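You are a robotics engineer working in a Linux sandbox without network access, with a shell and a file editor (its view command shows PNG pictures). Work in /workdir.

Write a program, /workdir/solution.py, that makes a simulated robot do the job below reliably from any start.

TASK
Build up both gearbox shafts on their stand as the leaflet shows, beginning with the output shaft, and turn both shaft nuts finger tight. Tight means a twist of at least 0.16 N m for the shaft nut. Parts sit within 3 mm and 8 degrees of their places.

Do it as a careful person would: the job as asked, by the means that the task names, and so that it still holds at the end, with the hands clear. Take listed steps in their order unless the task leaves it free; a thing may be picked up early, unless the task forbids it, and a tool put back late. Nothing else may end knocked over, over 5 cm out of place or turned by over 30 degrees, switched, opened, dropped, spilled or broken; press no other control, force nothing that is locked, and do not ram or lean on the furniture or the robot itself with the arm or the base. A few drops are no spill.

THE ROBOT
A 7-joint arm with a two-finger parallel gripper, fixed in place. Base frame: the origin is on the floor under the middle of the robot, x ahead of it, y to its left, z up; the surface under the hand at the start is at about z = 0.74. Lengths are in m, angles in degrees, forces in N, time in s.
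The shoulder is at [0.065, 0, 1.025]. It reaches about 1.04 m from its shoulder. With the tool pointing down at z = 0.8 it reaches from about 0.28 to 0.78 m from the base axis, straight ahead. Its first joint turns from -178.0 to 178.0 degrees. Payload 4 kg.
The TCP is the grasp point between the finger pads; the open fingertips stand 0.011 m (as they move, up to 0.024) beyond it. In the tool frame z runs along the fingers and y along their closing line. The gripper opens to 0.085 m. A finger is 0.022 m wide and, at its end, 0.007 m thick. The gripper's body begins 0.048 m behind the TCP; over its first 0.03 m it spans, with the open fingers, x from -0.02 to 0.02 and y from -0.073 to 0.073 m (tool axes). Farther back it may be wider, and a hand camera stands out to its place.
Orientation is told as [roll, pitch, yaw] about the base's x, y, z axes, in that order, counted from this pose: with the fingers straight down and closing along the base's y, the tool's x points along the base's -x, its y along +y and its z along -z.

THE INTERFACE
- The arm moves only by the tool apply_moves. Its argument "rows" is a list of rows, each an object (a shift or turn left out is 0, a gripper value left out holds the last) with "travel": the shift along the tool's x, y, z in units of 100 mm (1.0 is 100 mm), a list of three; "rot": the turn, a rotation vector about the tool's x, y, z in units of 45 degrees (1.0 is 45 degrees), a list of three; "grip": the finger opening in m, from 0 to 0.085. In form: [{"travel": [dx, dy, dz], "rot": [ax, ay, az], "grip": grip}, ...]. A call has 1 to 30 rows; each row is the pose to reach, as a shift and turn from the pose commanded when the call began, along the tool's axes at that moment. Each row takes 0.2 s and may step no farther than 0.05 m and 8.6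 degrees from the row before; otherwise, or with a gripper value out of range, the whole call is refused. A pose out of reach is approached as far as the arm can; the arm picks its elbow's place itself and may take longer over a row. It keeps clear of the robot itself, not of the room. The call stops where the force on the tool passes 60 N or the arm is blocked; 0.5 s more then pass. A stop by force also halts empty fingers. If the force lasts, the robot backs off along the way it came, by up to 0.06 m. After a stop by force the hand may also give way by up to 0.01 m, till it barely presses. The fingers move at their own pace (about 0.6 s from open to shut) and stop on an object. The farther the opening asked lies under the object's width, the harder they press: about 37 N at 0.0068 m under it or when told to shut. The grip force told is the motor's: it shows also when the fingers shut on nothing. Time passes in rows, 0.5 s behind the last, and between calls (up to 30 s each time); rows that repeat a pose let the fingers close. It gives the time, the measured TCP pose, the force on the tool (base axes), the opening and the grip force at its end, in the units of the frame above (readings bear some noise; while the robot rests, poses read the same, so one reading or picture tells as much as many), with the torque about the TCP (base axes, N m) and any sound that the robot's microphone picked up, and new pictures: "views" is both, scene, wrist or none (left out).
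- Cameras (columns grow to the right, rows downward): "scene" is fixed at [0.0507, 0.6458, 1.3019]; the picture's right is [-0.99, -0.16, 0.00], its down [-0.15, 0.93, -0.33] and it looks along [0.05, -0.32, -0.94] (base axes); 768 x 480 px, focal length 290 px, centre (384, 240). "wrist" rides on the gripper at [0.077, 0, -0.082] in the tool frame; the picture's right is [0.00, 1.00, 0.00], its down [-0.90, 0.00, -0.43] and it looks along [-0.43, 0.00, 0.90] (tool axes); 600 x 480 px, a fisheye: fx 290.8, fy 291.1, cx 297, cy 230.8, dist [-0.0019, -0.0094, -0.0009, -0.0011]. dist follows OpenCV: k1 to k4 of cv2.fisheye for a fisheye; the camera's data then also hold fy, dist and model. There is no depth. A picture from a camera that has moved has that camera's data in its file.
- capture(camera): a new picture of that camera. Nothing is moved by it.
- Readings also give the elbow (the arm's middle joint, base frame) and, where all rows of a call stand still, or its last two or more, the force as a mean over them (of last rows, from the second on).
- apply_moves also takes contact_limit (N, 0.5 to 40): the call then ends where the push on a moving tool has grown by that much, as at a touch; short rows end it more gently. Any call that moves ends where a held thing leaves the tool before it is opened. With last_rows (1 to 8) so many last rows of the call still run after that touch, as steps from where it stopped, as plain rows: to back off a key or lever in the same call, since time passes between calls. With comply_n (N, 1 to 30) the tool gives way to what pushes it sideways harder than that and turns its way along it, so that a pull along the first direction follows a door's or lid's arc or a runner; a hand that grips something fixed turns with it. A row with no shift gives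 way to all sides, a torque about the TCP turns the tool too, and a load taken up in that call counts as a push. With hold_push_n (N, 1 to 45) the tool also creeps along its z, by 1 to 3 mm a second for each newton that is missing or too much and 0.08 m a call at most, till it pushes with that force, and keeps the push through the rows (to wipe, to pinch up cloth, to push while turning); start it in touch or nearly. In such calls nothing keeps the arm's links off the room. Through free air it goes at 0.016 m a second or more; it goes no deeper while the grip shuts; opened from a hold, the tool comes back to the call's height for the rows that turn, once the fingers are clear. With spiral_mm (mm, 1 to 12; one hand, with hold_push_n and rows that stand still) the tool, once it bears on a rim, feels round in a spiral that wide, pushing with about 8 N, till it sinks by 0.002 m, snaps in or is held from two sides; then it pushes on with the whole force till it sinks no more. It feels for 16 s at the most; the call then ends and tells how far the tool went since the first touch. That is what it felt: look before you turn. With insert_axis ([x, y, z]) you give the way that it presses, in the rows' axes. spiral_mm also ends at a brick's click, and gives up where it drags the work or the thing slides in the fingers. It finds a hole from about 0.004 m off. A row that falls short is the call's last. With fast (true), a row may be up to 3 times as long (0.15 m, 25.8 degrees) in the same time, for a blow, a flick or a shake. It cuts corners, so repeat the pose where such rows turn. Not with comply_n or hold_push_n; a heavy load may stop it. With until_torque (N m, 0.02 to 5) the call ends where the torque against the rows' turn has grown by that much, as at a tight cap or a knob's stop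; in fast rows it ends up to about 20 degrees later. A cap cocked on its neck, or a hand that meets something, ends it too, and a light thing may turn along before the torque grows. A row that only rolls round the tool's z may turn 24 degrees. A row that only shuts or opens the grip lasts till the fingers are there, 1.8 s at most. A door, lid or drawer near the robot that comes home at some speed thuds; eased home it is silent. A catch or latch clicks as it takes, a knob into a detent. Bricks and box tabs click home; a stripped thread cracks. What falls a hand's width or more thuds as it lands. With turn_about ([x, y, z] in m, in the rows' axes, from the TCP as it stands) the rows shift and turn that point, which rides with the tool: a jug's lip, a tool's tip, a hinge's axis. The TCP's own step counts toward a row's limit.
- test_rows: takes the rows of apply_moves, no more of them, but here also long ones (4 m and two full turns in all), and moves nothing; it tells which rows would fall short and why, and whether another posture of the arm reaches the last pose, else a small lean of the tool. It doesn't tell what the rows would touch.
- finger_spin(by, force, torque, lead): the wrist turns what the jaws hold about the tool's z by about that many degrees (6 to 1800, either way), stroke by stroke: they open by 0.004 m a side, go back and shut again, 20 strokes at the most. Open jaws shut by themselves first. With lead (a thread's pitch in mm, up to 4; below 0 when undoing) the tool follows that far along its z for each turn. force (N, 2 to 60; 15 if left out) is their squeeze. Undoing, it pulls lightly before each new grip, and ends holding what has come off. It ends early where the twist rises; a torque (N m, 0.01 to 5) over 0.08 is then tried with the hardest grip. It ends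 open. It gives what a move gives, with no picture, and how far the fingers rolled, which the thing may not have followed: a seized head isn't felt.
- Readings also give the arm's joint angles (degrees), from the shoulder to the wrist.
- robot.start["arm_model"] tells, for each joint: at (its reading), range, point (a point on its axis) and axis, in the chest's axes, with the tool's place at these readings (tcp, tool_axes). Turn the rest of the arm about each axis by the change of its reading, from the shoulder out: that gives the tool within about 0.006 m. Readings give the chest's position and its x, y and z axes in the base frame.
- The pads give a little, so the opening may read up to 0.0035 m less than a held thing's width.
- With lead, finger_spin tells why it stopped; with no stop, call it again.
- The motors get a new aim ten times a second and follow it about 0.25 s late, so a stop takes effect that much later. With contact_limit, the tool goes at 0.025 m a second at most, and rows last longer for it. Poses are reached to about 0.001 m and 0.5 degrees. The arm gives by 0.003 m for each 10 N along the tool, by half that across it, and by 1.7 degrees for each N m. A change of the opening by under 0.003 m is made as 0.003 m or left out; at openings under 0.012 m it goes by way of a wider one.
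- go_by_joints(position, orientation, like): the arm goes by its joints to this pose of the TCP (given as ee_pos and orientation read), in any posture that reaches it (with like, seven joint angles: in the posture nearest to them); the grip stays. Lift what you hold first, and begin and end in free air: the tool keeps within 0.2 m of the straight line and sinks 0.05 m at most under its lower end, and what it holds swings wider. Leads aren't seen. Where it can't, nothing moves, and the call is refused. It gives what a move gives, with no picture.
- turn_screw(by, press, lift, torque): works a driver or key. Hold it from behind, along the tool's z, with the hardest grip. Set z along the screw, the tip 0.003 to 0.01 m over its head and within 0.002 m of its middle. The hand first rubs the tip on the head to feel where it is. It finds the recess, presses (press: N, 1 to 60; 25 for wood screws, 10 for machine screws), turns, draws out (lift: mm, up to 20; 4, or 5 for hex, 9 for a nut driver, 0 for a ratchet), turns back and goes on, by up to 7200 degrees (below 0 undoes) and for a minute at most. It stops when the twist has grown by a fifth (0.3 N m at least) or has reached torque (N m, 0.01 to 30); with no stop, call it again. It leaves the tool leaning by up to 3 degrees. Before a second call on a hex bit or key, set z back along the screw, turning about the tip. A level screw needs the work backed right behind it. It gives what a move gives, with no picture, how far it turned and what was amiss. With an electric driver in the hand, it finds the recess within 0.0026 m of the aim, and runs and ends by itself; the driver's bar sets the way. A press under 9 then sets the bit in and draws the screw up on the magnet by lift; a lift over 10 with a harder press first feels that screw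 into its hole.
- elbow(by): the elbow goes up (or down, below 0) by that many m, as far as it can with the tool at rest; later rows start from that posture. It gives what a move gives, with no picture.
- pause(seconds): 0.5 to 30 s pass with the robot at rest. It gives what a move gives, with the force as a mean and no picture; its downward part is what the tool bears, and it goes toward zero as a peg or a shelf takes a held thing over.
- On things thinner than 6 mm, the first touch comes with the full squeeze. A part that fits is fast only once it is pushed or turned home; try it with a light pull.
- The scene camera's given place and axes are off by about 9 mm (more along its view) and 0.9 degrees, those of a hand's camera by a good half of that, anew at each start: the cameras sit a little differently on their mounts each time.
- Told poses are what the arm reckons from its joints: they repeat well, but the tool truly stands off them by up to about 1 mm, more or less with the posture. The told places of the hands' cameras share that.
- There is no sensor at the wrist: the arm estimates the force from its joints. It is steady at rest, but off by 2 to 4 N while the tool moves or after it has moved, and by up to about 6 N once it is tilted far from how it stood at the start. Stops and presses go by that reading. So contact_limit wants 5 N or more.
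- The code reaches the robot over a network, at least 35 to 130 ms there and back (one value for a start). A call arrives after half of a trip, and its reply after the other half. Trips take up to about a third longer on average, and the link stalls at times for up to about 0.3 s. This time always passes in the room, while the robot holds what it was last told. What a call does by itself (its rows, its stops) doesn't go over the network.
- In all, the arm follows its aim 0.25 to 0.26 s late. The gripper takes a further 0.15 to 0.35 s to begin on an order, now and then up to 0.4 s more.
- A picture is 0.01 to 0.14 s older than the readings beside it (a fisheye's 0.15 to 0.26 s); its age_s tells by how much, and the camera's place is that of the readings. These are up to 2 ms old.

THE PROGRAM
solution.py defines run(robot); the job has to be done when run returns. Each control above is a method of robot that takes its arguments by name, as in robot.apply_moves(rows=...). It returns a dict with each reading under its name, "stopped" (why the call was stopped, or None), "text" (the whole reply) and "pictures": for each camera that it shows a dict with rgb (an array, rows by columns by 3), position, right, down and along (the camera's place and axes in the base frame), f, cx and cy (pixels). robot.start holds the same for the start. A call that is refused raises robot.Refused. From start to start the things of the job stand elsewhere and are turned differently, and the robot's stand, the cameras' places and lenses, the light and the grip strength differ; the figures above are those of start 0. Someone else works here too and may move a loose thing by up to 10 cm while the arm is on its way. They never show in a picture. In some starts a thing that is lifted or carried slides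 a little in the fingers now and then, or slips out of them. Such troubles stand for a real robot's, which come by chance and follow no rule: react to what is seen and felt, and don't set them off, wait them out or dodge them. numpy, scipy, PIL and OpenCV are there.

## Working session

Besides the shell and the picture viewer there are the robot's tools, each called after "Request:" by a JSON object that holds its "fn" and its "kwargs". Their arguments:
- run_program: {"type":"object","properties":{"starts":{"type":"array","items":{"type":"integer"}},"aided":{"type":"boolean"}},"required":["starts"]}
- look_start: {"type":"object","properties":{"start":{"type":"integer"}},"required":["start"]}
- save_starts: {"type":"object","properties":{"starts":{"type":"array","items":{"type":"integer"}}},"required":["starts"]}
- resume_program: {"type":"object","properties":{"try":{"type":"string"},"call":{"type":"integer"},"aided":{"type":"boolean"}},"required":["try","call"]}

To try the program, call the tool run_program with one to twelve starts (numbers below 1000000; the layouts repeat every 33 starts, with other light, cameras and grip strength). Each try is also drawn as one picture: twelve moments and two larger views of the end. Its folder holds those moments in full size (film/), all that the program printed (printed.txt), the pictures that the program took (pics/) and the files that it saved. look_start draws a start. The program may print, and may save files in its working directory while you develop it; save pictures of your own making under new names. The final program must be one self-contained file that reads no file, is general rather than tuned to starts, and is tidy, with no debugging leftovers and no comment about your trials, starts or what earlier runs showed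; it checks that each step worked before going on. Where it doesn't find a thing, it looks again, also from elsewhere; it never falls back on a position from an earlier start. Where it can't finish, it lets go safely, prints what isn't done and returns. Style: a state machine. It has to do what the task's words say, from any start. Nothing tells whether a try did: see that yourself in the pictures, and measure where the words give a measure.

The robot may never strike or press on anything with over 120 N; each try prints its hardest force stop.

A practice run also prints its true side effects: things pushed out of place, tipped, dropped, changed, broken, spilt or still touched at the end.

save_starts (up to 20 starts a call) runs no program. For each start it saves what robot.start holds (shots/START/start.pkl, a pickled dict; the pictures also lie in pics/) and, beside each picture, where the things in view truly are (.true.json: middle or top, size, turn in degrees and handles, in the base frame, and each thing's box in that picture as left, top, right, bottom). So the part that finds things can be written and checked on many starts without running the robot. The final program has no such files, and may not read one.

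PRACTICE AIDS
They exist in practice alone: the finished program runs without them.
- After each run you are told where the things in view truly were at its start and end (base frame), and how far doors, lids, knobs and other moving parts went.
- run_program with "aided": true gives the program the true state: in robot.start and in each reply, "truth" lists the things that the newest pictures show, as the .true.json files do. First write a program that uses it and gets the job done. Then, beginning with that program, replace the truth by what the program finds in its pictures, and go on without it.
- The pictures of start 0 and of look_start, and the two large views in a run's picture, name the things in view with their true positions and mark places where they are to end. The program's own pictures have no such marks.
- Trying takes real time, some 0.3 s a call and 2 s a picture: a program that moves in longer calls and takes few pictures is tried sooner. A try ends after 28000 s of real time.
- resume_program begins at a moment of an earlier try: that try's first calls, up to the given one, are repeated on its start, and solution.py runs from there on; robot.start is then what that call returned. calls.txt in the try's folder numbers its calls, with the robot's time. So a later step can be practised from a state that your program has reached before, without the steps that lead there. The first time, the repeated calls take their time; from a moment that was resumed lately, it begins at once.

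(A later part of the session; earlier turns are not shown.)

```bash
cd /workdir && cat src/60_planning.py src/70_job.py dev/logger.py dev/lib.py
```

```text
# ---------------------------------------------------------------- planning

HAND_BALLS = ([(x, y, -0.048, 0.0007) for x in (-0.02, -0.01, 0, 0.01, 0.02) for y in (0, 0.02)]
              + [(0, y, z, 0.024) for y in (0, 0.025, 0.05) for z in (-0.072, -0.09)]
              + [(0, 0, z, 0.047) for z in (-0.125, -0.16, -0.2, -0.24)] + [(0, 0, z, 0.07) for z in (-0.29, -0.34)]
              + [(0.08, 0, -0.102, 0.032), (0.05, 0, -0.115, 0.025), (-0.042, 0, -0.1, 0.033)]
              + [(0.06, y, -0.158, 0.034) for y in (0, 0.028)])
LEAST_ROOM = 0.0012
OVER_THE_PARTS = BOARD_Z + 0.045
BACK_OFF, HOVER = 0.06, 0.02


def hand_balls(opening):
    """Balls (x, y, z, radius) in the tool frame that stand for the hand."""
    pad, tip = opening / 2, fingertip_reach(opening)
    finger = [(x, pad + out, tip - back, 0) for x in (-0.011, 0, 0.011)
              for out, back in ((0.001, 0), (0.007, 0), (0.013, 0.015), (0.015, 0.03))]
    half = np.array(finger + [(x, pad + 0.018, tip - 0.056, 0.017) for x in (-0.007, 0.007)] + HAND_BALLS)
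    return np.vstack([half, half * [1, -1, 1, 1]])


def backed_off(tool, distance):
    return tool.shifted(-tool.axis * distance)


def lifted(tool):
    return tool.shifted(unit(UP - tool.axis) * 0.045)


class Scene:
    """The stand, the parts on and round it, and the ways of the hand among them."""

    def __init__(self, stand):
        self.stand, self.loose, self.built = stand, [], []
        self.leaflet_foot = 0.19

    def note_loose(self, parts):
        """Keeps the plainest parts of each kind, as many as are still to be fitted."""
        self.loose = []
        for part in sorted(parts, key=lambda part: -part.score):
            known = [other.shape for other in self.loose + self.built].count(part.shape)
            if known < [shape for _, shape, _ in STEPS].count(part.shape):
                self.loose.append(part)
                far_side = self.stand.to_local(part.pose.to_world(part.shape.hull))[:, 1].max()
                self.leaflet_foot = max(self.leaflet_foot, far_side + 0.005)

    def room(self, points, but=None):
        """How far points are from the table, board, stand, leaflet and parts."""
        local = self.stand.to_local(points)
        height = points[:, 2] - TABLE_Z
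        rooms = [height, (self.leaflet_foot - local[:, 1]) * np.cos(np.radians(25)) + height * np.sin(np.radians(25))]
        for middle, half in ((BOARD_MIDDLE, BOARD_HALF), (PLATE_MIDDLE, PLATE_HALF)):
            rooms.append(np.maximum(beyond(local, middle, half) - 0.001, local[:, 2] - middle[2]))
        for tip in SHAFT_TIPS.values():
            for radius, top in ((SHAFT_RADIUS, tip[2]), (COLLAR_RADIUS, COLLAR_TOP)):
                rooms.append(np.maximum(np.hypot(*(local - tip)[:, :2].T) - radius, local[:, 2] - top))
        for part in self.loose + self.built:
            if part is not but and np.linalg.norm(points - part.pose.pos, axis=1).min() < 0.12:
                rooms.append(part.shape.room_from(part.pose.to_local(points)))
        return np.min(rooms, 0)

    def hand_room(self, tools, opening, but=None):
        balls = hand_balls(opening)
        room = self.room(np.vstack([tool.to_world(balls[:, :3]) for tool in tools]), but)
        return (room.reshape(len(tools), -1) - balls[:, 3]).min()

    def home(self, roll=0.0):
        return tool_pose(SHOULDER + unit((self.stand.pos - SHOULDER) * [1, 1, 0]) * 0.45, -UP, roll)

    def route(self, start, goal, opening, load=None):
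        """Poses by which the hand, with a load's points in the tool frame, gets clear from start to goal."""
        def room(tools):
            of_load = 1.0 if load is None else self.room(np.vstack([tool.to_world(load) for tool in tools])).min()
            return min(self.hand_room(tools, opening), of_load)

        margins = np.minimum((0.015, 0.004), room([start, goal]) - 0.002)
        for needed, inward, height in itertools.product(margins, (0, 0.07, 0.18, 0.35, 0.65, 1), (0.11, 0.17, 0.235, 0.3)):
            ends = [blend(end.shifted(UP * max(0, TABLE_Z + height - end.pos[2])), self.home(roll_of(end) * 0.7), inward)
                    for end in (start, goal)]
            path = path_through([start, *ends, goal], 0.02)
            if room(path) > needed and all(in_reach(tool, slack=True) for tool in path):
                return [end for end, near in zip(ends, (start, goal)) if end.gap_to(near)[0] > 0.003] + [goal]
        return None

    def vantages(self, target, sights, like, distances):
        """Tool poses, turned much like a given one, from which the camera sees the target.

        Each sight is the target's direction from the camera: (slant toward the fingers, slant sideways).
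        """
        outward = unit((target - SHOULDER) * [1, 1, 0])
        options = itertools.product(distances, (0, 12, -12, 24, -24, 36), range(-180, 180, 20))
        for distance, lean, roll in sorted(options, key=lambda option: option[0] * 600 + abs(option[1]) + abs(option[2]) / 4):
            rot = tool_pose(target, unit(outward * np.tan(np.radians(lean)) - UP), roll_of(like) + roll).rot
            tools = [Pose(target - rot @ (CAMERA_ON_TOOL + distance * unit(np.tan(np.radians([-slant, side, 45])))), rot)
                     for slant, side in sights]
            if (all(in_reach(tool) and tool.pos[2] > OVER_THE_PARTS + 0.02 for tool in tools)
                    and self.hand_room(tools, MAX_OPENING) > 0.02):
                return tools
        return []

    def grasps(self, part):
        """The ways to take a part, best first: the tool's pose, the opening to come with, the part's pose in the tool."""
        shape, options = part.shape, []
        tops = [part.pose] + [part.pose @ Pose(rot=TOOL_DOWN)] * shape.either_way_up
        for top, way, skew in itertools.product(tops, range(0, 360, 30 if shape.hexagonal else 15),
                                                (0, 8, -8, 16, -16, 25, -25, 35, -35, 45, -45, 60, -60, 75, -75, 90, -90)):
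            middle = top @ Pose(UP * shape.band.mean(), turn(UP, way) @ TOOL_DOWN @ turn([0, 1, 0], skew))
            lean, on_corners = angle_between(middle.axis, -UP), shape.hexagonal and way % 60 == 0
            if lean < 56:
                cost = (abs(skew) / 30 + 0.3 * (skew != 0) + (lean / 40) ** 2 + abs(roll_of(middle)) / 400
                        + 2 * abs(middle.rot[2, 1]) + 1.5 * on_corners)
                deepest = 0.01 if abs(skew) >= 60 else min(0.008, np.ptp(shape.band) / 2 - 0.0013)
                width = 2 * shape.radius if on_corners else shape.width
                for short, aside, gap in itertools.product((0, 0.0015, 0.003, 0.005, 0.007),
                                                           (0, 0.004, 0.007) if skew else [0], (0.018, 0.008)):
                    place = (aside * np.sign(skew), 0, deepest - short - fingertip_reach(width))
                    options.append((cost + short * 200 + aside * 120 + (gap < 0.01), top, middle, place, width, gap))
        for _, top, middle, place, width, gap in sorted(options, key=lambda option: option[0]):
            tool, opening = middle @ Pose(place), min(width + gap, MAX_OPENING)
            way_in = [backed_off(tool, distance) for distance in (0, 0.015, 0.035, BACK_OFF)]
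            held = tool.inverse() @ top
            if (grip_length(shape, held) > 0.0045 and all(map(in_reach, (lifted(tool), tool, way_in[-1])))
                    and self.hand_room([tool, lifted(tool)], width, but=part) > LEAST_ROOM
                    and self.hand_room([tool], 2 * shape.radius + 0.003 if shape.hexagonal else width + 0.003) > LEAST_ROOM
                    and self.hand_room(way_in, opening) > LEAST_ROOM):
                yield tool, opening, held

    def fitting(self, shape, held, tip, seat, like):
        """The tool's poses with the held part over a shaft's tip and as far down as the hand can bring it."""
        upright = swing(held.axis, UP)
        tools = []
        for way in range(0, 360, 10):
            rot = turn(UP, way) @ upright
            tools.append(Pose(tip + UP * shape.height / 2 - rot @ held.pos, rot))
        depths = np.arange(tip[2] - seat, min(tip[2] - seat - 0.009, 0.02), -0.001)
        for tool in sorted(tools, key=lambda tool: abs(roll_of(tool) - roll_of(like) / 2)):
            if not all(in_reach(tool.shifted(UP * rise)) for rise in (0.06, -min(depths[0], 0.08))):
                continue
            for depth in depths:
                way = [tool.shifted(-UP * share * depth) for share in (1, 0.5, 0)]
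                if self.hand_room(way, release_opening(shape)) > 0.001 and in_reach(way[0]):
                    return tool.shifted(UP * HOVER), way[0]
        return None


def release_opening(shape):
    return min(shape.width + 0.014, MAX_OPENING)


def grip_length(shape, held):
    """How long a stretch of the part's band lies between the pads."""
    x, _, z = held.to_world(np.linspace(*shape.band, 30)[:, None] * UP).T
    return np.ptp(shape.band) * np.mean((abs(x) < 0.011) & (z < fingertip_reach(shape.width)))


# ---------------------------------------------------------------- the job

SQUEEZE = 0.01
NUT_PITCH, NUT_TORQUE, NUT_START = 1.5, 0.25, 0.005
SEAT_TOLERANCE = 0.003
STAND_SIGHTS = [((0, 0, 0.09), 0, 0.237), ((0, 0, 0.09), 180, 0.237)]
BOARD_SIGHTS = [((x, y, 0), 90, 0.33) for x, y in ((-0.32, -0.14), (-0.32, 0.09), (0, 0.09), (0.32, 0.09), (0.32, -0.14), (0, -0.15))]


class Stuck(Exception):
    """The job can't go on."""


class Job:
    """The state machine: each state is a method that returns the next one."""

    def __init__(self, robot):
        self.robot, self.arm = robot, Arm(robot)
        self.mount, self.white, self.scene = Pose(), np.full(3, 100.0), None
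        self.step, self.tries = 0, {}
        self.part = self.grasp = self.held = self.squeezed_to = self.low = None

    # ---- what the present step is about

    @property
    def shape(self):
        return STEPS[self.step][1]

    @property
    def tip(self):
        return self.scene.stand.to_world(SHAFT_TIPS[STEPS[self.step][0]])

    @property
    def seat(self):
        return BOARD_Z + STEPS[self.step][2] / 1000

    def on_shaft(self, foot):
        return Pose(self.tip * [1, 1, 0] + UP * (foot + self.shape.height / 2))

    def count_try(self, what, limit):
        self.tries[what] = self.tries.get(what, 0) + 1
        if self.tries[what] > limit:
            raise Stuck(f"could not {what}")
        return self.tries[what]

    # ---- moving and looking

    def holding(self):
        return self.held is not None and self.arm.opening > self.squeezed_to + 0.003

    def go(self, goal, opening=None):
        """Goes to a pose by a clear way; tells whether it got there."""
        load = self.held.to_world(self.shape.hull[::5]) if self.holding() else None
        route = self.scene.route(self.arm.pose, goal, opening or self.arm.opening, load)
        return route is not None and self.arm.move(*route, grip=opening, step=0.04 if load is None else 0.03)

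    def picture(self):
        self.arm.note(self.robot.pause(seconds=0.5))
        view = View(self.robot.capture(camera="wrist")["pictures"]["wrist"], self.mount)
        view.hide_hand(self.arm.pose, self.arm.opening)
        return view

    def look_at(self, target, sights, like, distances):
        return [self.picture() for tool in self.scene.vantages(target, sights, like, distances) if self.go(tool, MAX_OPENING)]

    def look_round(self, sights, twist=0):
        stand, views = self.scene.stand, []
        for place, camera_side, distance in sights:
            like = Pose(stand.to_world(place), stand.rot @ turn(UP, camera_side + twist + 180) @ TOOL_DOWN)
            views += self.look_at(like.pos, [(10, 0)], like, [distance, distance + 0.04])
        return views

    def read_paints(self, views, without_shafts=False):
        for view in views:
            if without_shafts:
                hide_shafts(view, self.scene.stand)
                for part in self.scene.built:
                    view.hide(part.pose.to_world(part.shape.hull * 1.08))
            white = white_of(view, self.scene.stand)
            self.white = self.white if white is None else white
            view.read_paints(self.white)
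        return views

    def note_parts(self, views, middle=(0, 0, 0), half=(0.55, 0.26)):
        """Replaces what is known of the loose parts in a rectangle of the stand's frame by what the views show."""
        scene, stand = self.scene, self.scene.stand
        points = grid(*(centre + np.arange(-reach, reach, 0.003) for centre, reach in zip(middle, half)), 0.013)
        found = find_parts(self.read_paints(views, without_shafts=True), stand, stand.to_world(points))
        scene.note_loose(found + [part for part in scene.loose if beyond(stand.to_local(part.pose.pos), middle, half) > 0
                                  and not any(map(part.overlaps, found))])
        return found

    def plan_grasp(self, part):
        for tool, opening, held in itertools.islice(self.scene.grasps(part), 30):
            if self.scene.fitting(self.shape, held, self.tip, self.seat, tool):
                return tool, opening, held
        return None

    # ---- the states

    def find_stand(self):
        self.count_try("find the stand", 3)
        self.arm.move(self.arm.pose.shifted(UP * max(0, 1.08 - self.arm.pose.pos[2])), grip=MAX_OPENING)
        stand = spot_stand([View(self.robot.capture(camera="scene")["pictures"]["scene"]), self.picture()])
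        if stand is None:
            return self.find_stand
        self.scene = Scene(stand)
        if not self.arm.go_by_joints(self.scene.home().shifted(UP * 0.055)):
            return self.find_stand
        views = self.look_round(STAND_SIGHTS + BOARD_SIGHTS)
        self.scene.stand, self.mount, matching = fit_stand(views, stand)
        if matching < 0.6:
            return self.find_stand
        self.note_parts(views)
        return self.choose

    def survey(self):
        twist = (0, 60, -60, 0, 90)[self.count_try(f"find the {self.shape.name}", 5) - 1]
        self.note_parts(self.look_round(BOARD_SIGHTS, twist))
        return self.choose

    def choose(self):
        parts = [part for part in self.scene.loose if part.shape is self.shape]
        if not parts:
            return self.survey
        self.part = min(parts, key=lambda part: np.linalg.norm(part.pose.pos - self.tip))
        return self.inspect

    def inspect(self):
        self.count_try(f"make out the {self.shape.name}", 8)
        grasp, place = self.plan_grasp(self.part), self.part.pose.pos
        views = self.look_at(place, [(8, 22), (22, -18)], grasp[0] if grasp else self.scene.home(), (0.17, 0.22, 0.28, 0.34))
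        found = self.note_parts(views, self.scene.stand.to_local(place), (0.13, 0.13))
        found = [part for part in found if part.shape is self.shape and part in self.scene.loose]
        if not found:
            return self.survey
        self.part = min(found, key=lambda part: np.linalg.norm(part.pose.pos - place))
        if np.linalg.norm(self.part.pose.pos - place) > 0.025:
            return self.inspect
        self.grasp = self.plan_grasp(self.part)
        return self.pick if self.grasp else self.inspect

    def pick(self):
        self.count_try(f"pick up the {self.shape.name}", 6)
        tool, opening, held = self.grasp
        if not (self.go(backed_off(tool, BACK_OFF), opening) and self.arm.move(tool, step=0.005, contact_limit=10)):
            self.arm.move(backed_off(self.arm.pose, 0.04))
            return self.inspect
        self.held, self.squeezed_to = held, self.shape.width - SQUEEZE
        self.arm.grip(self.squeezed_to)
        if not self.holding() or self.arm.opening > opening - 0.004:
            self.let_go(opening)
            self.arm.move(backed_off(tool, BACK_OFF))
            return self.inspect
        self.arm.move(lifted(tool), step=0.012)
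        return self.carry

    def let_go(self, opening):
        self.arm.grip(opening)
        self.held = None

    def plan_fitting(self):
        foot = self.tip[2] - NUT_START - 0.003 if self.shape is NUT else self.seat
        return self.scene.fitting(self.shape, self.held, self.tip, foot, self.grasp[0])

    def carry(self):
        self.scene.loose = [part for part in self.scene.loose if part is not self.part]
        if not self.holding():
            return self.recover
        self.count_try(f"bring the {self.shape.name} to its shaft", 10)
        fitting = self.plan_fitting()
        if not fitting:
            raise Stuck("no way")
        return self.aim if self.go(fitting[0]) and self.holding() else self.carry

    def aim(self):
        views, tool = self.read_paints([self.picture()]), self.arm.pose
        part = fit_part(self.shape, [tool @ self.held], np.zeros((1, 3)), leeway(tool.rot, (0.7, 0.2, 0.3), (0.2, 0.5, 0.5)), views)
        self.seen = part
        return self.thread

    def thread(self):
        hover, low = self.plan_fitting()
        self.arm.move(hover.shifted(UP * (0.006 - HOVER)))
        self.arm.move(low, step=0.005, contact_limit=9)
        if self.holding() and self.arm.pose.pos[2] > low.pos[2] + (0.005 if self.shape is NUT else 0.003):
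            self.arm.note(self.robot.apply_moves(rows=[{}] * 5, hold_push_n=10, spiral_mm=4, insert_axis=(-UP @ self.arm.pose.rot).tolist()))
        self.low = self.arm.pose
        self.let_go(release_opening(self.shape))
        self.arm.move(Pose([*self.low.pos[:2], hover.pos[2]], self.low.rot), step=0.015)
        return self.check_seat

    def check_seat(self):
        shape = self.shape
        foot = self.tip[2] - NUT_START if shape is NUT and "tighten" not in self.tries else self.seat
        place = self.on_shaft(foot)
        views = self.read_paints(self.look_at(place.pos, [(36, 0)], self.arm.pose, (0.15, 0.19, 0.23, 0.28)))
        rises = np.arange(-0.006, self.tip[2] - foot + 0.002, 0.001)[:, None] * UP
        poses = [place @ Pose(rot=turn(UP, spin)) for spin in range(0, 60 if shape.hexagonal else 1, 10)]
        self.seen = fit_part(shape, poses, rises, leeway(np.eye(3), (0.2, 0.2, 3), (1, 1, 15)), views)
        if shape is NUT and "tighten" not in self.tries:
            return self.tighten
        self.scene.built.append(Part(shape, place))
        self.step, self.tries = self.step + 1, {}
        return self.choose if self.step < len(STEPS) else None

    def tighten(self):
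        self.count_try("tighten", 3)
        place = self.on_shaft(self.tip[2] - NUT_START).pos + UP * (fingertip_reach(NUT.width) - 0.004)
        tools = [Pose(place, turn(UP, bearing_of(self.seen.pose.rot[:, 0]) + way) @ TOOL_DOWN) for way in range(30, 360, 60)]
        tool = min(tools, key=lambda tool: abs(roll_of(tool)))
        self.go(backed_off(tool, 0.03), release_opening(NUT))
        self.arm.move(tool, step=0.005, contact_limit=9)
        for _ in range(4):
            reply = self.arm.note(self.robot.finger_spin(by=1800, lead=NUT_PITCH, torque=NUT_TORQUE))
            if reply["stopped"]:
                break
        self.arm.grip(release_opening(NUT))
        self.arm.move(backed_off(self.arm.pose, 0.04))
        return self.check_seat

    def recover(self):
        self.held = None
        return self.survey

    def clear_hands(self):
        self.go(self.scene.home(), MAX_OPENING)


def run(robot):
    job = Job(robot)
    state = job.find_stand
    try:
        while state:
            state = state()
    except Stuck as trouble:
        print("Not done:", trouble)
    job.clear_hands()


# ======== development logger (not part of the final program)
import pickle, time, traceback
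_L = open('log.txt', 'w'); _P = open('views.pkl', 'wb'); _J = {}
np.set_printoptions(suppress=True, linewidth=200, precision=4)
def log(*a):
    print(*a, file=_L, flush=True)
class _Spy:
    def __init__(s, r): s._r = r
    def __getattr__(s, n):
        f = getattr(s._r, n)
        if n in ('start', 'Refused'): return f
        def g(**k):
            d = f(**k)
            if n == 'capture': _J['pic'] = d
            elif d.get('stopped') or 'out of reach' in d['text'] or n == 'finger_spin' or 'hold_push_n' in k or 'contact_limit' in k or any('sound' in x or 'heard' in x for x in d):
                extra = {x: d[x] for x in d if x not in ('text','pictures','truth','time_s','ee_pos','orientation','contact_force','moment','grip_width','grip_force','joint angles','elbow','chest position','chest axes','stopped')}
                log('     ', n, [x for x in k if x != 'rows'], 't', d['time_s'], 'z', d['ee_pos'][2], 'F', d['contact_force'], 'w', d['grip_width'], d['grip_force'], (d['stopped'] or '')[:150], extra or '')
            return d
        return g
def _wrap(name):
    f = getattr(Job, name)
    def g(self):
        _J['state'] = name; t = time.process_time(); step = self.step; shape = self.shape; seat = self.seat; held = self.held
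        nxt = f(self); msg = ''
        if name == 'inspect' and self.grasp and nxt.__name__ == 'pick':
            tool, op, h = self.grasp; p = self.part
            msg = '%s tilt %.0f s%.1f q%.2f e%.2f skew %.0f lean %.0f roll %.0f grip %.1f' % (p.pose.pos, tilt_of(p.pose), p.score, p.quality, p.support, angle_between(h.axis, -UP), angle_between(tool.axis, -UP), roll_of(tool), grip_length(shape, h) * 1e3)
        if name == 'pick': msg = 'w %.4f' % self.arm.opening
        if name in ('find_stand', 'survey') and self.scene: msg = 'loose %d' % len(self.scene.loose)
        T = [t for t in _J.get('pic', {}).get('truth', []) if t['name'] == shape.name]
        if name == 'aim' and getattr(self, 'seen', None):
            tool = _J['tool']; p = self.seen; h = tool.inverse() @ p.pose
            msg = 'fit %s ax %s q%.2f e%.2f' % (((h.pos - held.pos) * 1e3).round(1), np.degrees(np.cross(held.axis, h.axis)).round(1), p.quality, p.support)
            if T:
                T = min(T, key=lambda t: np.linalg.norm(t['centre'] - p.pose.pos)); msg += ' true %s tilt %s' % (((tool.to_local(T['centre']) - held.pos) * 1e3).round(1), T['tilt'])
        if name == 'check_seat' and getattr(self, 'seen', None):
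            p = self.seen; msg = 'over seat %.1f tilt %.0f q%.2f e%.2f' % ((p.pose.pos[2] - shape.height / 2 - seat) * 1e3, tilt_of(p.pose), p.quality, p.support)
            if T:
                T = min(T, key=lambda t: np.linalg.norm(t['centre'] - p.pose.pos)); msg += ' true %.1f tilt %s' % ((T['centre'][2] - shape.height / 2 - seat) * 1e3, T['tilt'])
        log('%2d %-10s %-8s t%.0f cpu%.1f' % (step, name, shape.name[:8], self.arm.reply['time_s'], time.process_time() - t), msg, '->', nxt and nxt.__name__)
        return nxt
    g.__name__ = name; setattr(Job, name, g)
for _n in ('find_stand', 'survey', 'inspect', 'pick', 'carry', 'aim', 'thread', 'release', 'check_seat', 'tighten', 'recover', 'set_down', 'regrip'):
    if hasattr(Job, _n): _wrap(_n)
_picture = Job.picture
def _pic(self):
    v = _picture(self); d = _J['pic']; p = dict(d['pictures']['wrist']); p['rgb'] = cv2.imencode('.jpg', np.asarray(p['rgb'], np.uint8), [cv2.IMWRITE_JPEG_QUALITY, 98, cv2.IMWRITE_JPEG_SAMPLING_FACTOR, cv2.IMWRITE_JPEG_SAMPLING_FACTOR_444])[1]
    P = lambda x: x and (x.pos, x.rot); _J['tool'] = self.arm.pose
    pickle.dump(dict(pic=p, truth=d.get('truth'), state=_J.get('state'), step=self.step, tool=P(self.arm.pose), opening=self.arm.opening, mount=P(self.mount), held=P(self.held), t=self.arm.reply['time_s'],
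                     stand=self.scene and P(self.scene.stand), part=self.part and P(self.part.pose), white=self.white,
                     loose=self.scene and [(c.shape.name, *P(c.pose), c.score) for c in self.scene.loose]), _P); _P.flush()
    return v
Job.picture = _pic
_run = run
def run(robot):
    cv2.setNumThreads(1)
    try: _run(_Spy(robot))
    except Exception:
        log(traceback.format_exc()); print(traceback.format_exc()[-400:])
    log('cpu', time.process_time())
import glob,sys,pickle,json,time,os
for f in sorted(glob.glob('/workdir/src/*.py')): exec(compile(open(f).read(),f,'exec'))
np.set_printoptions(suppress=True,linewidth=200,precision=4)
def start_of(s): return pickle.load(open(f'/workdir/shots/{s}/start.pkl','rb'))
def start_views(s):
    d=start_of(s); t0=Pose(d['ee_pos'],Rotation.from_euler('xyz',d['orientation'],degrees=True).as_matrix()@TOOL_DOWN)
    w=View(d['pictures']['wrist']); w.hide_hand(t0,.085)
    return [View(d['pictures']['scene']),w],w.told.inverse()@t0
def survey_views(s):
    sv,c2t=start_views(s)
    V=[View(p) for p in pickle.load(open(f'/workdir/data/survey_{s}.pkl','rb'))]
    for v in V: v.hide_hand(v.told@c2t,0.085)
    return sv,V
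SURVEYS=[0,1,4,6,9,13,17,21,30,31]
def load(s):
    C=pickle.load(open('/workdir/data/calib.pkl','rb'))[s]; _,V=survey_views(s)
    for v in V: v.pose=v.told@Pose(*C[2:])
    st=Pose(*C[:2])
    for v in V: hide_shafts(v,st); v.white=white_of(v,st); v.read_paints(v.white)
    return st,V
def truth(s,st):
    out=[]
    for t in json.load(open(f'/workdir/shots/{s%33}/pics/000_scene.true.json'))['things']:
        u,v,_=st.to_local(t['centre']); v+=.03
        d=np.array([np.sign(u),0,0]) if abs(u)-.419>abs(v)-.159 else np.array([0,np.sign(v),0])
        out.append((t['name'],Pose(t['centre'],turn(np.cross(UP,st.rot@d),t['tilt'])),t['tilt']))
    return out
def crop(v,pos,parts=(),n=160,size=0.1,label=''):
    c=v.project(pos); k=size*290/np.linalg.norm(v.pose.pos-pos)/n
    im=cv2.warpAffine(v.rgb,np.float32([[k,0,c[0]-n/2*k],[0,k,c[1]-n/2*k]]),(n,n),flags=cv2.INTER_CUBIC|cv2.WARP_INVERSE_MAP)
    for (sh,p),col in zip(parts,[(0,255,255),(255,0,255),(255,255,255)]):
        for q in (v.project(p.to_world(sh.edges_seen(p.to_local(v.pose.pos))[0]))-c)/k+n/2: cv2.circle(im,(int(q[0]*16),int(q[1]*16)),10,col,-1,cv2.LINE_AA,4)
    cv2.putText(im,label,(2,12),0,.4,(255,255,255)); return im
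def sheet(tiles,cols,f='m.png'):
    tiles=tiles+[tiles[0]*0]*(-len(tiles)%cols)
    cv2.imwrite('/workdir/pics/'+f,np.vstack([np.hstack(tiles[i:i+cols]) for i in range(0,len(tiles),cols)])[:,:,::-1])
SH={s.name:s for s in SHAPES}
short=lambda n:{'ball':'brg','needle':'bush','shaft':'nut','synchro':'hub'}.get(n.split()[0],n.split()[0])
def records(name):
    f=open(name if '/' in name else f'/workdir/data/runs/{name}.pkl','rb'); out=[]
    while True:
        try: r=pickle.load(f)
        except (EOFError,pickle.UnpicklingError): break
        for k in ('tool','mount','held','stand','part'): r[k]=r[k] and Pose(*r[k])
        r['run']=os.path.basename(name).replace('.pkl','').replace('start',''); out.append(r)
    cal=[r for r in out if r['state']!='find_stand']
    for r in out:
        if cal and r['state']=='find_stand': r['mount']=cal[0]['mount']; r['stand']=cal[0]['stand']
    return out
RUNS=lambda pat='*':sorted(glob.glob(f'/workdir/data/runs/{pat}.pkl'))
def built_of(r):
    return [Part(sh,Pose(r['stand'].to_world(SHAFT_TIPS[sf]*[1,1,0]+UP*(z/1000+sh.height/2)))) for sf,sh,z in STEPS[:r['step']]]
def view_of(r,paints=True):
    p=dict(r['pic']); p['rgb']=cv2.imdecode(p['rgb'],1); v=View(p,r['mount']); v.hide_hand(r['tool'],r['opening'])
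    if r['state'] in('inspect','survey','find_stand'):
        hide_shafts(v,r['stand'])
        for b in built_of(r): v.hide(b.pose.to_world(b.shape.hull*1.08))
    w=white_of(v,r['stand']); v.white=r['white'] if w is None else w
    if paints: v.read_paints(v.white)
    return v
def true_of(r,pos,name=None):
    T=[t for t in r['truth'] or [] if t['name']==(name or STEPS[r['step']][1].name) and np.linalg.norm(t['centre']-pos)<.02]
    return min(T,key=lambda t:np.linalg.norm(t['centre']-pos)) if T else None
def expected(r):
    sf,sh,z=STEPS[r['step']]
    if r['state']=='inspect': return r['part']
    if r['held']: return r['tool']@r['held']
    return Pose(r['stand'].to_world(SHAFT_TIPS[sf]*[1,1,0]+UP*(z/1000+sh.height/2)))
```

View /workdir/start0/pics/000_wrist.png

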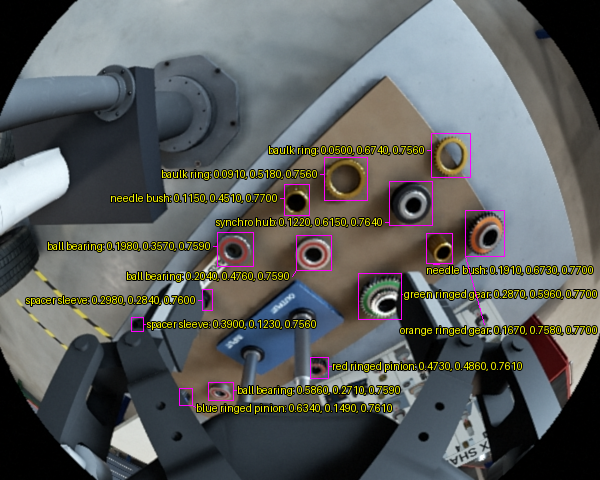

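```bash
cd /workdir && cat dev/a5.py dev/b1.py dev/b3.py dev/em.py dev/a6.py; time python dev/a5.py
```

```text
exec(open('/workdir/dev/lib.py').read())
out={}
for s in SURVEYS:
    st,V=load(s); sc=Scene(st)
    P=find_parts(V,st,st.to_world(grid(np.arange(-.55,.55,.003),np.arange(-.26,.26,.003),.013))); sc.note_loose(P); T=truth(s,st)
    bad=[(n,ti) for n,p,ti in T if not any(c.shape.name==n and c.pose.gap_to(p)[0]<.004 and abs(tilt_of(c.pose)-ti)<7 for c in sc.loose)]
    print(s,len(P),len(sc.loose),bad)
    out[s]=(st.pos,st.rot,[(c.shape.name,c.pose.pos,c.pose.rot) for c in sc.loose])
pickle.dump(out,open('/workdir/data/found.pkl','wb'))
exec(open('/workdir/dev/lib.py').read())
R=records(sys.argv[1]); tiles=[]
for state in ('inspect','aim','check_seat'):
    for k in map(int,sys.argv[2].split(',')):
        r=[r for r in R if r['state']==state and r['step']==k][-1]; sh=STEPS[k][1]
        tiles.append(crop(view_of(r,False),expected(r).pos,[(sh,expected(r))] if state=='aim' else [],n=380,size=sh.radius*2+.035))
sheet(tiles,len(tiles)//3)
# paint statistics from close views
exec(open('/workdir/dev/lib.py').read())
D={}
def add(sh,p,v,mode):
    X,a,pa=sh.faces_seen(p.to_local(v.pose.pos)); X=p.to_world(X); ok=v.shows(X)&(np.random.rand(len(a))<a/20e-6); col=colour_of(v.sample(v.rgb,X)/v.white)
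    for k in set(pa): D.setdefault(PAINT_NAMES[k]+mode,[]).append(col[ok&(pa==k)])
for f in RUNS():
    R=records(f)
    for i,r in enumerate(R):
        if r['state']=='aim' and R[i-1]['state']=='inspect':
            sh=STEPS[r['step']][1]
            for x in R[i-2:i]: add(sh,r['part'],view_of(x,False),'')
            if tilt_of(r['part'])<.5: add(sh,r['tool']@r['held'],view_of(r,False),sys.argv[1])
pickle.dump(dict(sorted(D.items())),open('/workdir/data/paints.pkl','wb'))
import pickle,numpy as np,sys
D=pickle.load(open('/workdir/data/paints.pkl','rb'))
def fit(F):
    w=np.ones(len(F))
    for i in range(20):
        m=w@F/w.sum(); C=((F-m).T*w)@(F-m)/len(F); w=8/(5+((F-m)@np.linalg.inv(C)*(F-m)).sum(1))
    psi=np.diag(C)/2
    for i in range(300):
        e,U=np.linalg.eigh(C/np.sqrt(np.outer(psi,psi))); g=U[:,-1]*np.sqrt(max(e[-1]-1,0)*psi); psi=np.maximum(np.diag(C)-g*g,np.diag(C)*.12)
    return m,g*np.sign(g[0]),np.sqrt(psi)
for k,F in D.items():
    F=np.vstack(F); m,g,s=fit(F)
    print('    %-13s ((%.2f, %.2f, %.2f), (%.2f, %.2f, %.2f), (%.2f, %.2f, %.3f)),'%('"%s":'%k,*m,*g,*s),len(F))
exec(open('/workdir/dev/lib.py').read())
s=1; st,V=load(s)
pts=st.to_world(grid(np.arange(-.55,.55,.003),np.arange(-.26,.26,.003),.013))
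print(st.to_local(likely_spots(BUSH,V,pts)))
spot=st.to_world([-.465,-.2,.013]); near=[v for v in V if v.shows(spot+disc(.02,.01)).mean()>.7]; tiles=[]
for v in near:
    p=fit_lying_part(BUSH,spot,[v],st); print(V.index(v),np.linalg.norm(v.pose.pos-spot),st.to_local(p.pose.pos),p.score,p.quality,p.support); tiles.append(crop(v,spot,[(BUSH,p.pose)]))
    v.rgb=np.dstack([(v.odds[list(PAINTS).index('bronze')].astype(int)+128).astype(np.uint8)]*3); tiles.append(crop(v,spot))
sheet(tiles,8)
0 18 18 [('spacer sleeve', 32)]
1 18 18 []
4 18 18 []
6 18 18 []
9 18 18 [('spacer sleeve', 22)]
13 18 18 []
17 18 18 []
21 19 18 [('spacer sleeve', 32)]
30 18 18 []
31 18 18 []
real	1m21.384s
user	1m20.997s
sys	0m0.386s
```

```bash
cd /workdir && python dev/b3.py '' && python dev/em.py; python dev/b1.py 011_start21 14,12,9,1
```

```text
    "black":      ((-0.85, 0.04, -0.03), (0.08, 0.04, -0.02), (0.44, 0.13, 0.009)), 1387
    "blue":       ((0.34, -0.95, -0.19), (0.04, 0.10, 0.04), (0.12, 0.07, 0.014)), 212
    "bore":       ((-0.98, 0.05, -0.02), (0.12, 0.06, -0.03), (0.47, 0.14, 0.014)), 1697
    "brass":      ((0.04, 0.92, 0.14), (0.30, -0.09, 0.03), (0.11, 0.11, 0.039)), 1539
    "bronze":     ((-0.01, 0.67, 0.08), (0.32, -0.15, 0.02), (0.12, 0.23, 0.062)), 538
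    "flank":      ((-0.14, 0.14, -0.03), (0.14, -0.15, 0.01), (0.22, 0.06, 0.022)), 596
    "gilt bore":  ((-0.93, 0.78, 0.01), (0.49, 0.12, 0.07), (0.18, 0.27, 0.082)), 602
    "green":      ((0.09, -0.15, 0.73), (0.16, -0.02, -0.03), (0.06, 0.05, 0.073)), 419
    "hole":       ((-0.66, 0.27, -0.02), (0.40, 0.21, -0.01), (0.68, 0.10, 0.031)), 3699
    "orange":     ((0.28, 1.10, -0.16), (0.12, -0.22, 0.10), (0.15, 0.14, 0.035)), 437
    "red":        ((-0.08, 1.24, -0.61), (0.05, -0.10, 0.05), (0.15, 0.04, 0.026)), 1102
    "steel":      ((0.42, 0.00, -0.02), (0.12, -0.01, -0.00), (0.26, 0.06, 0.012)), 3510
    "teeth":      ((-0.16, 0.06, -0.03), (0.20, -0.13, 0.00), (0.45, 0.06, 0.022)), 1982
    "yellow":     ((0.62, 0.80, 0.32), (0.02, -0.06, -0.01), (0.13, 0.13, 0.024)), 130
    "zinc":       ((0.41, 0.56, 0.18), (0.18, -0.07, -0.01), (0.21, 0.07, 0.020)), 376
    "zinc flank": ((-0.34, 0.74, 0.09), (0.22, -0.12, 0.03), (0.08, 0.14, 0.052)), 133
```

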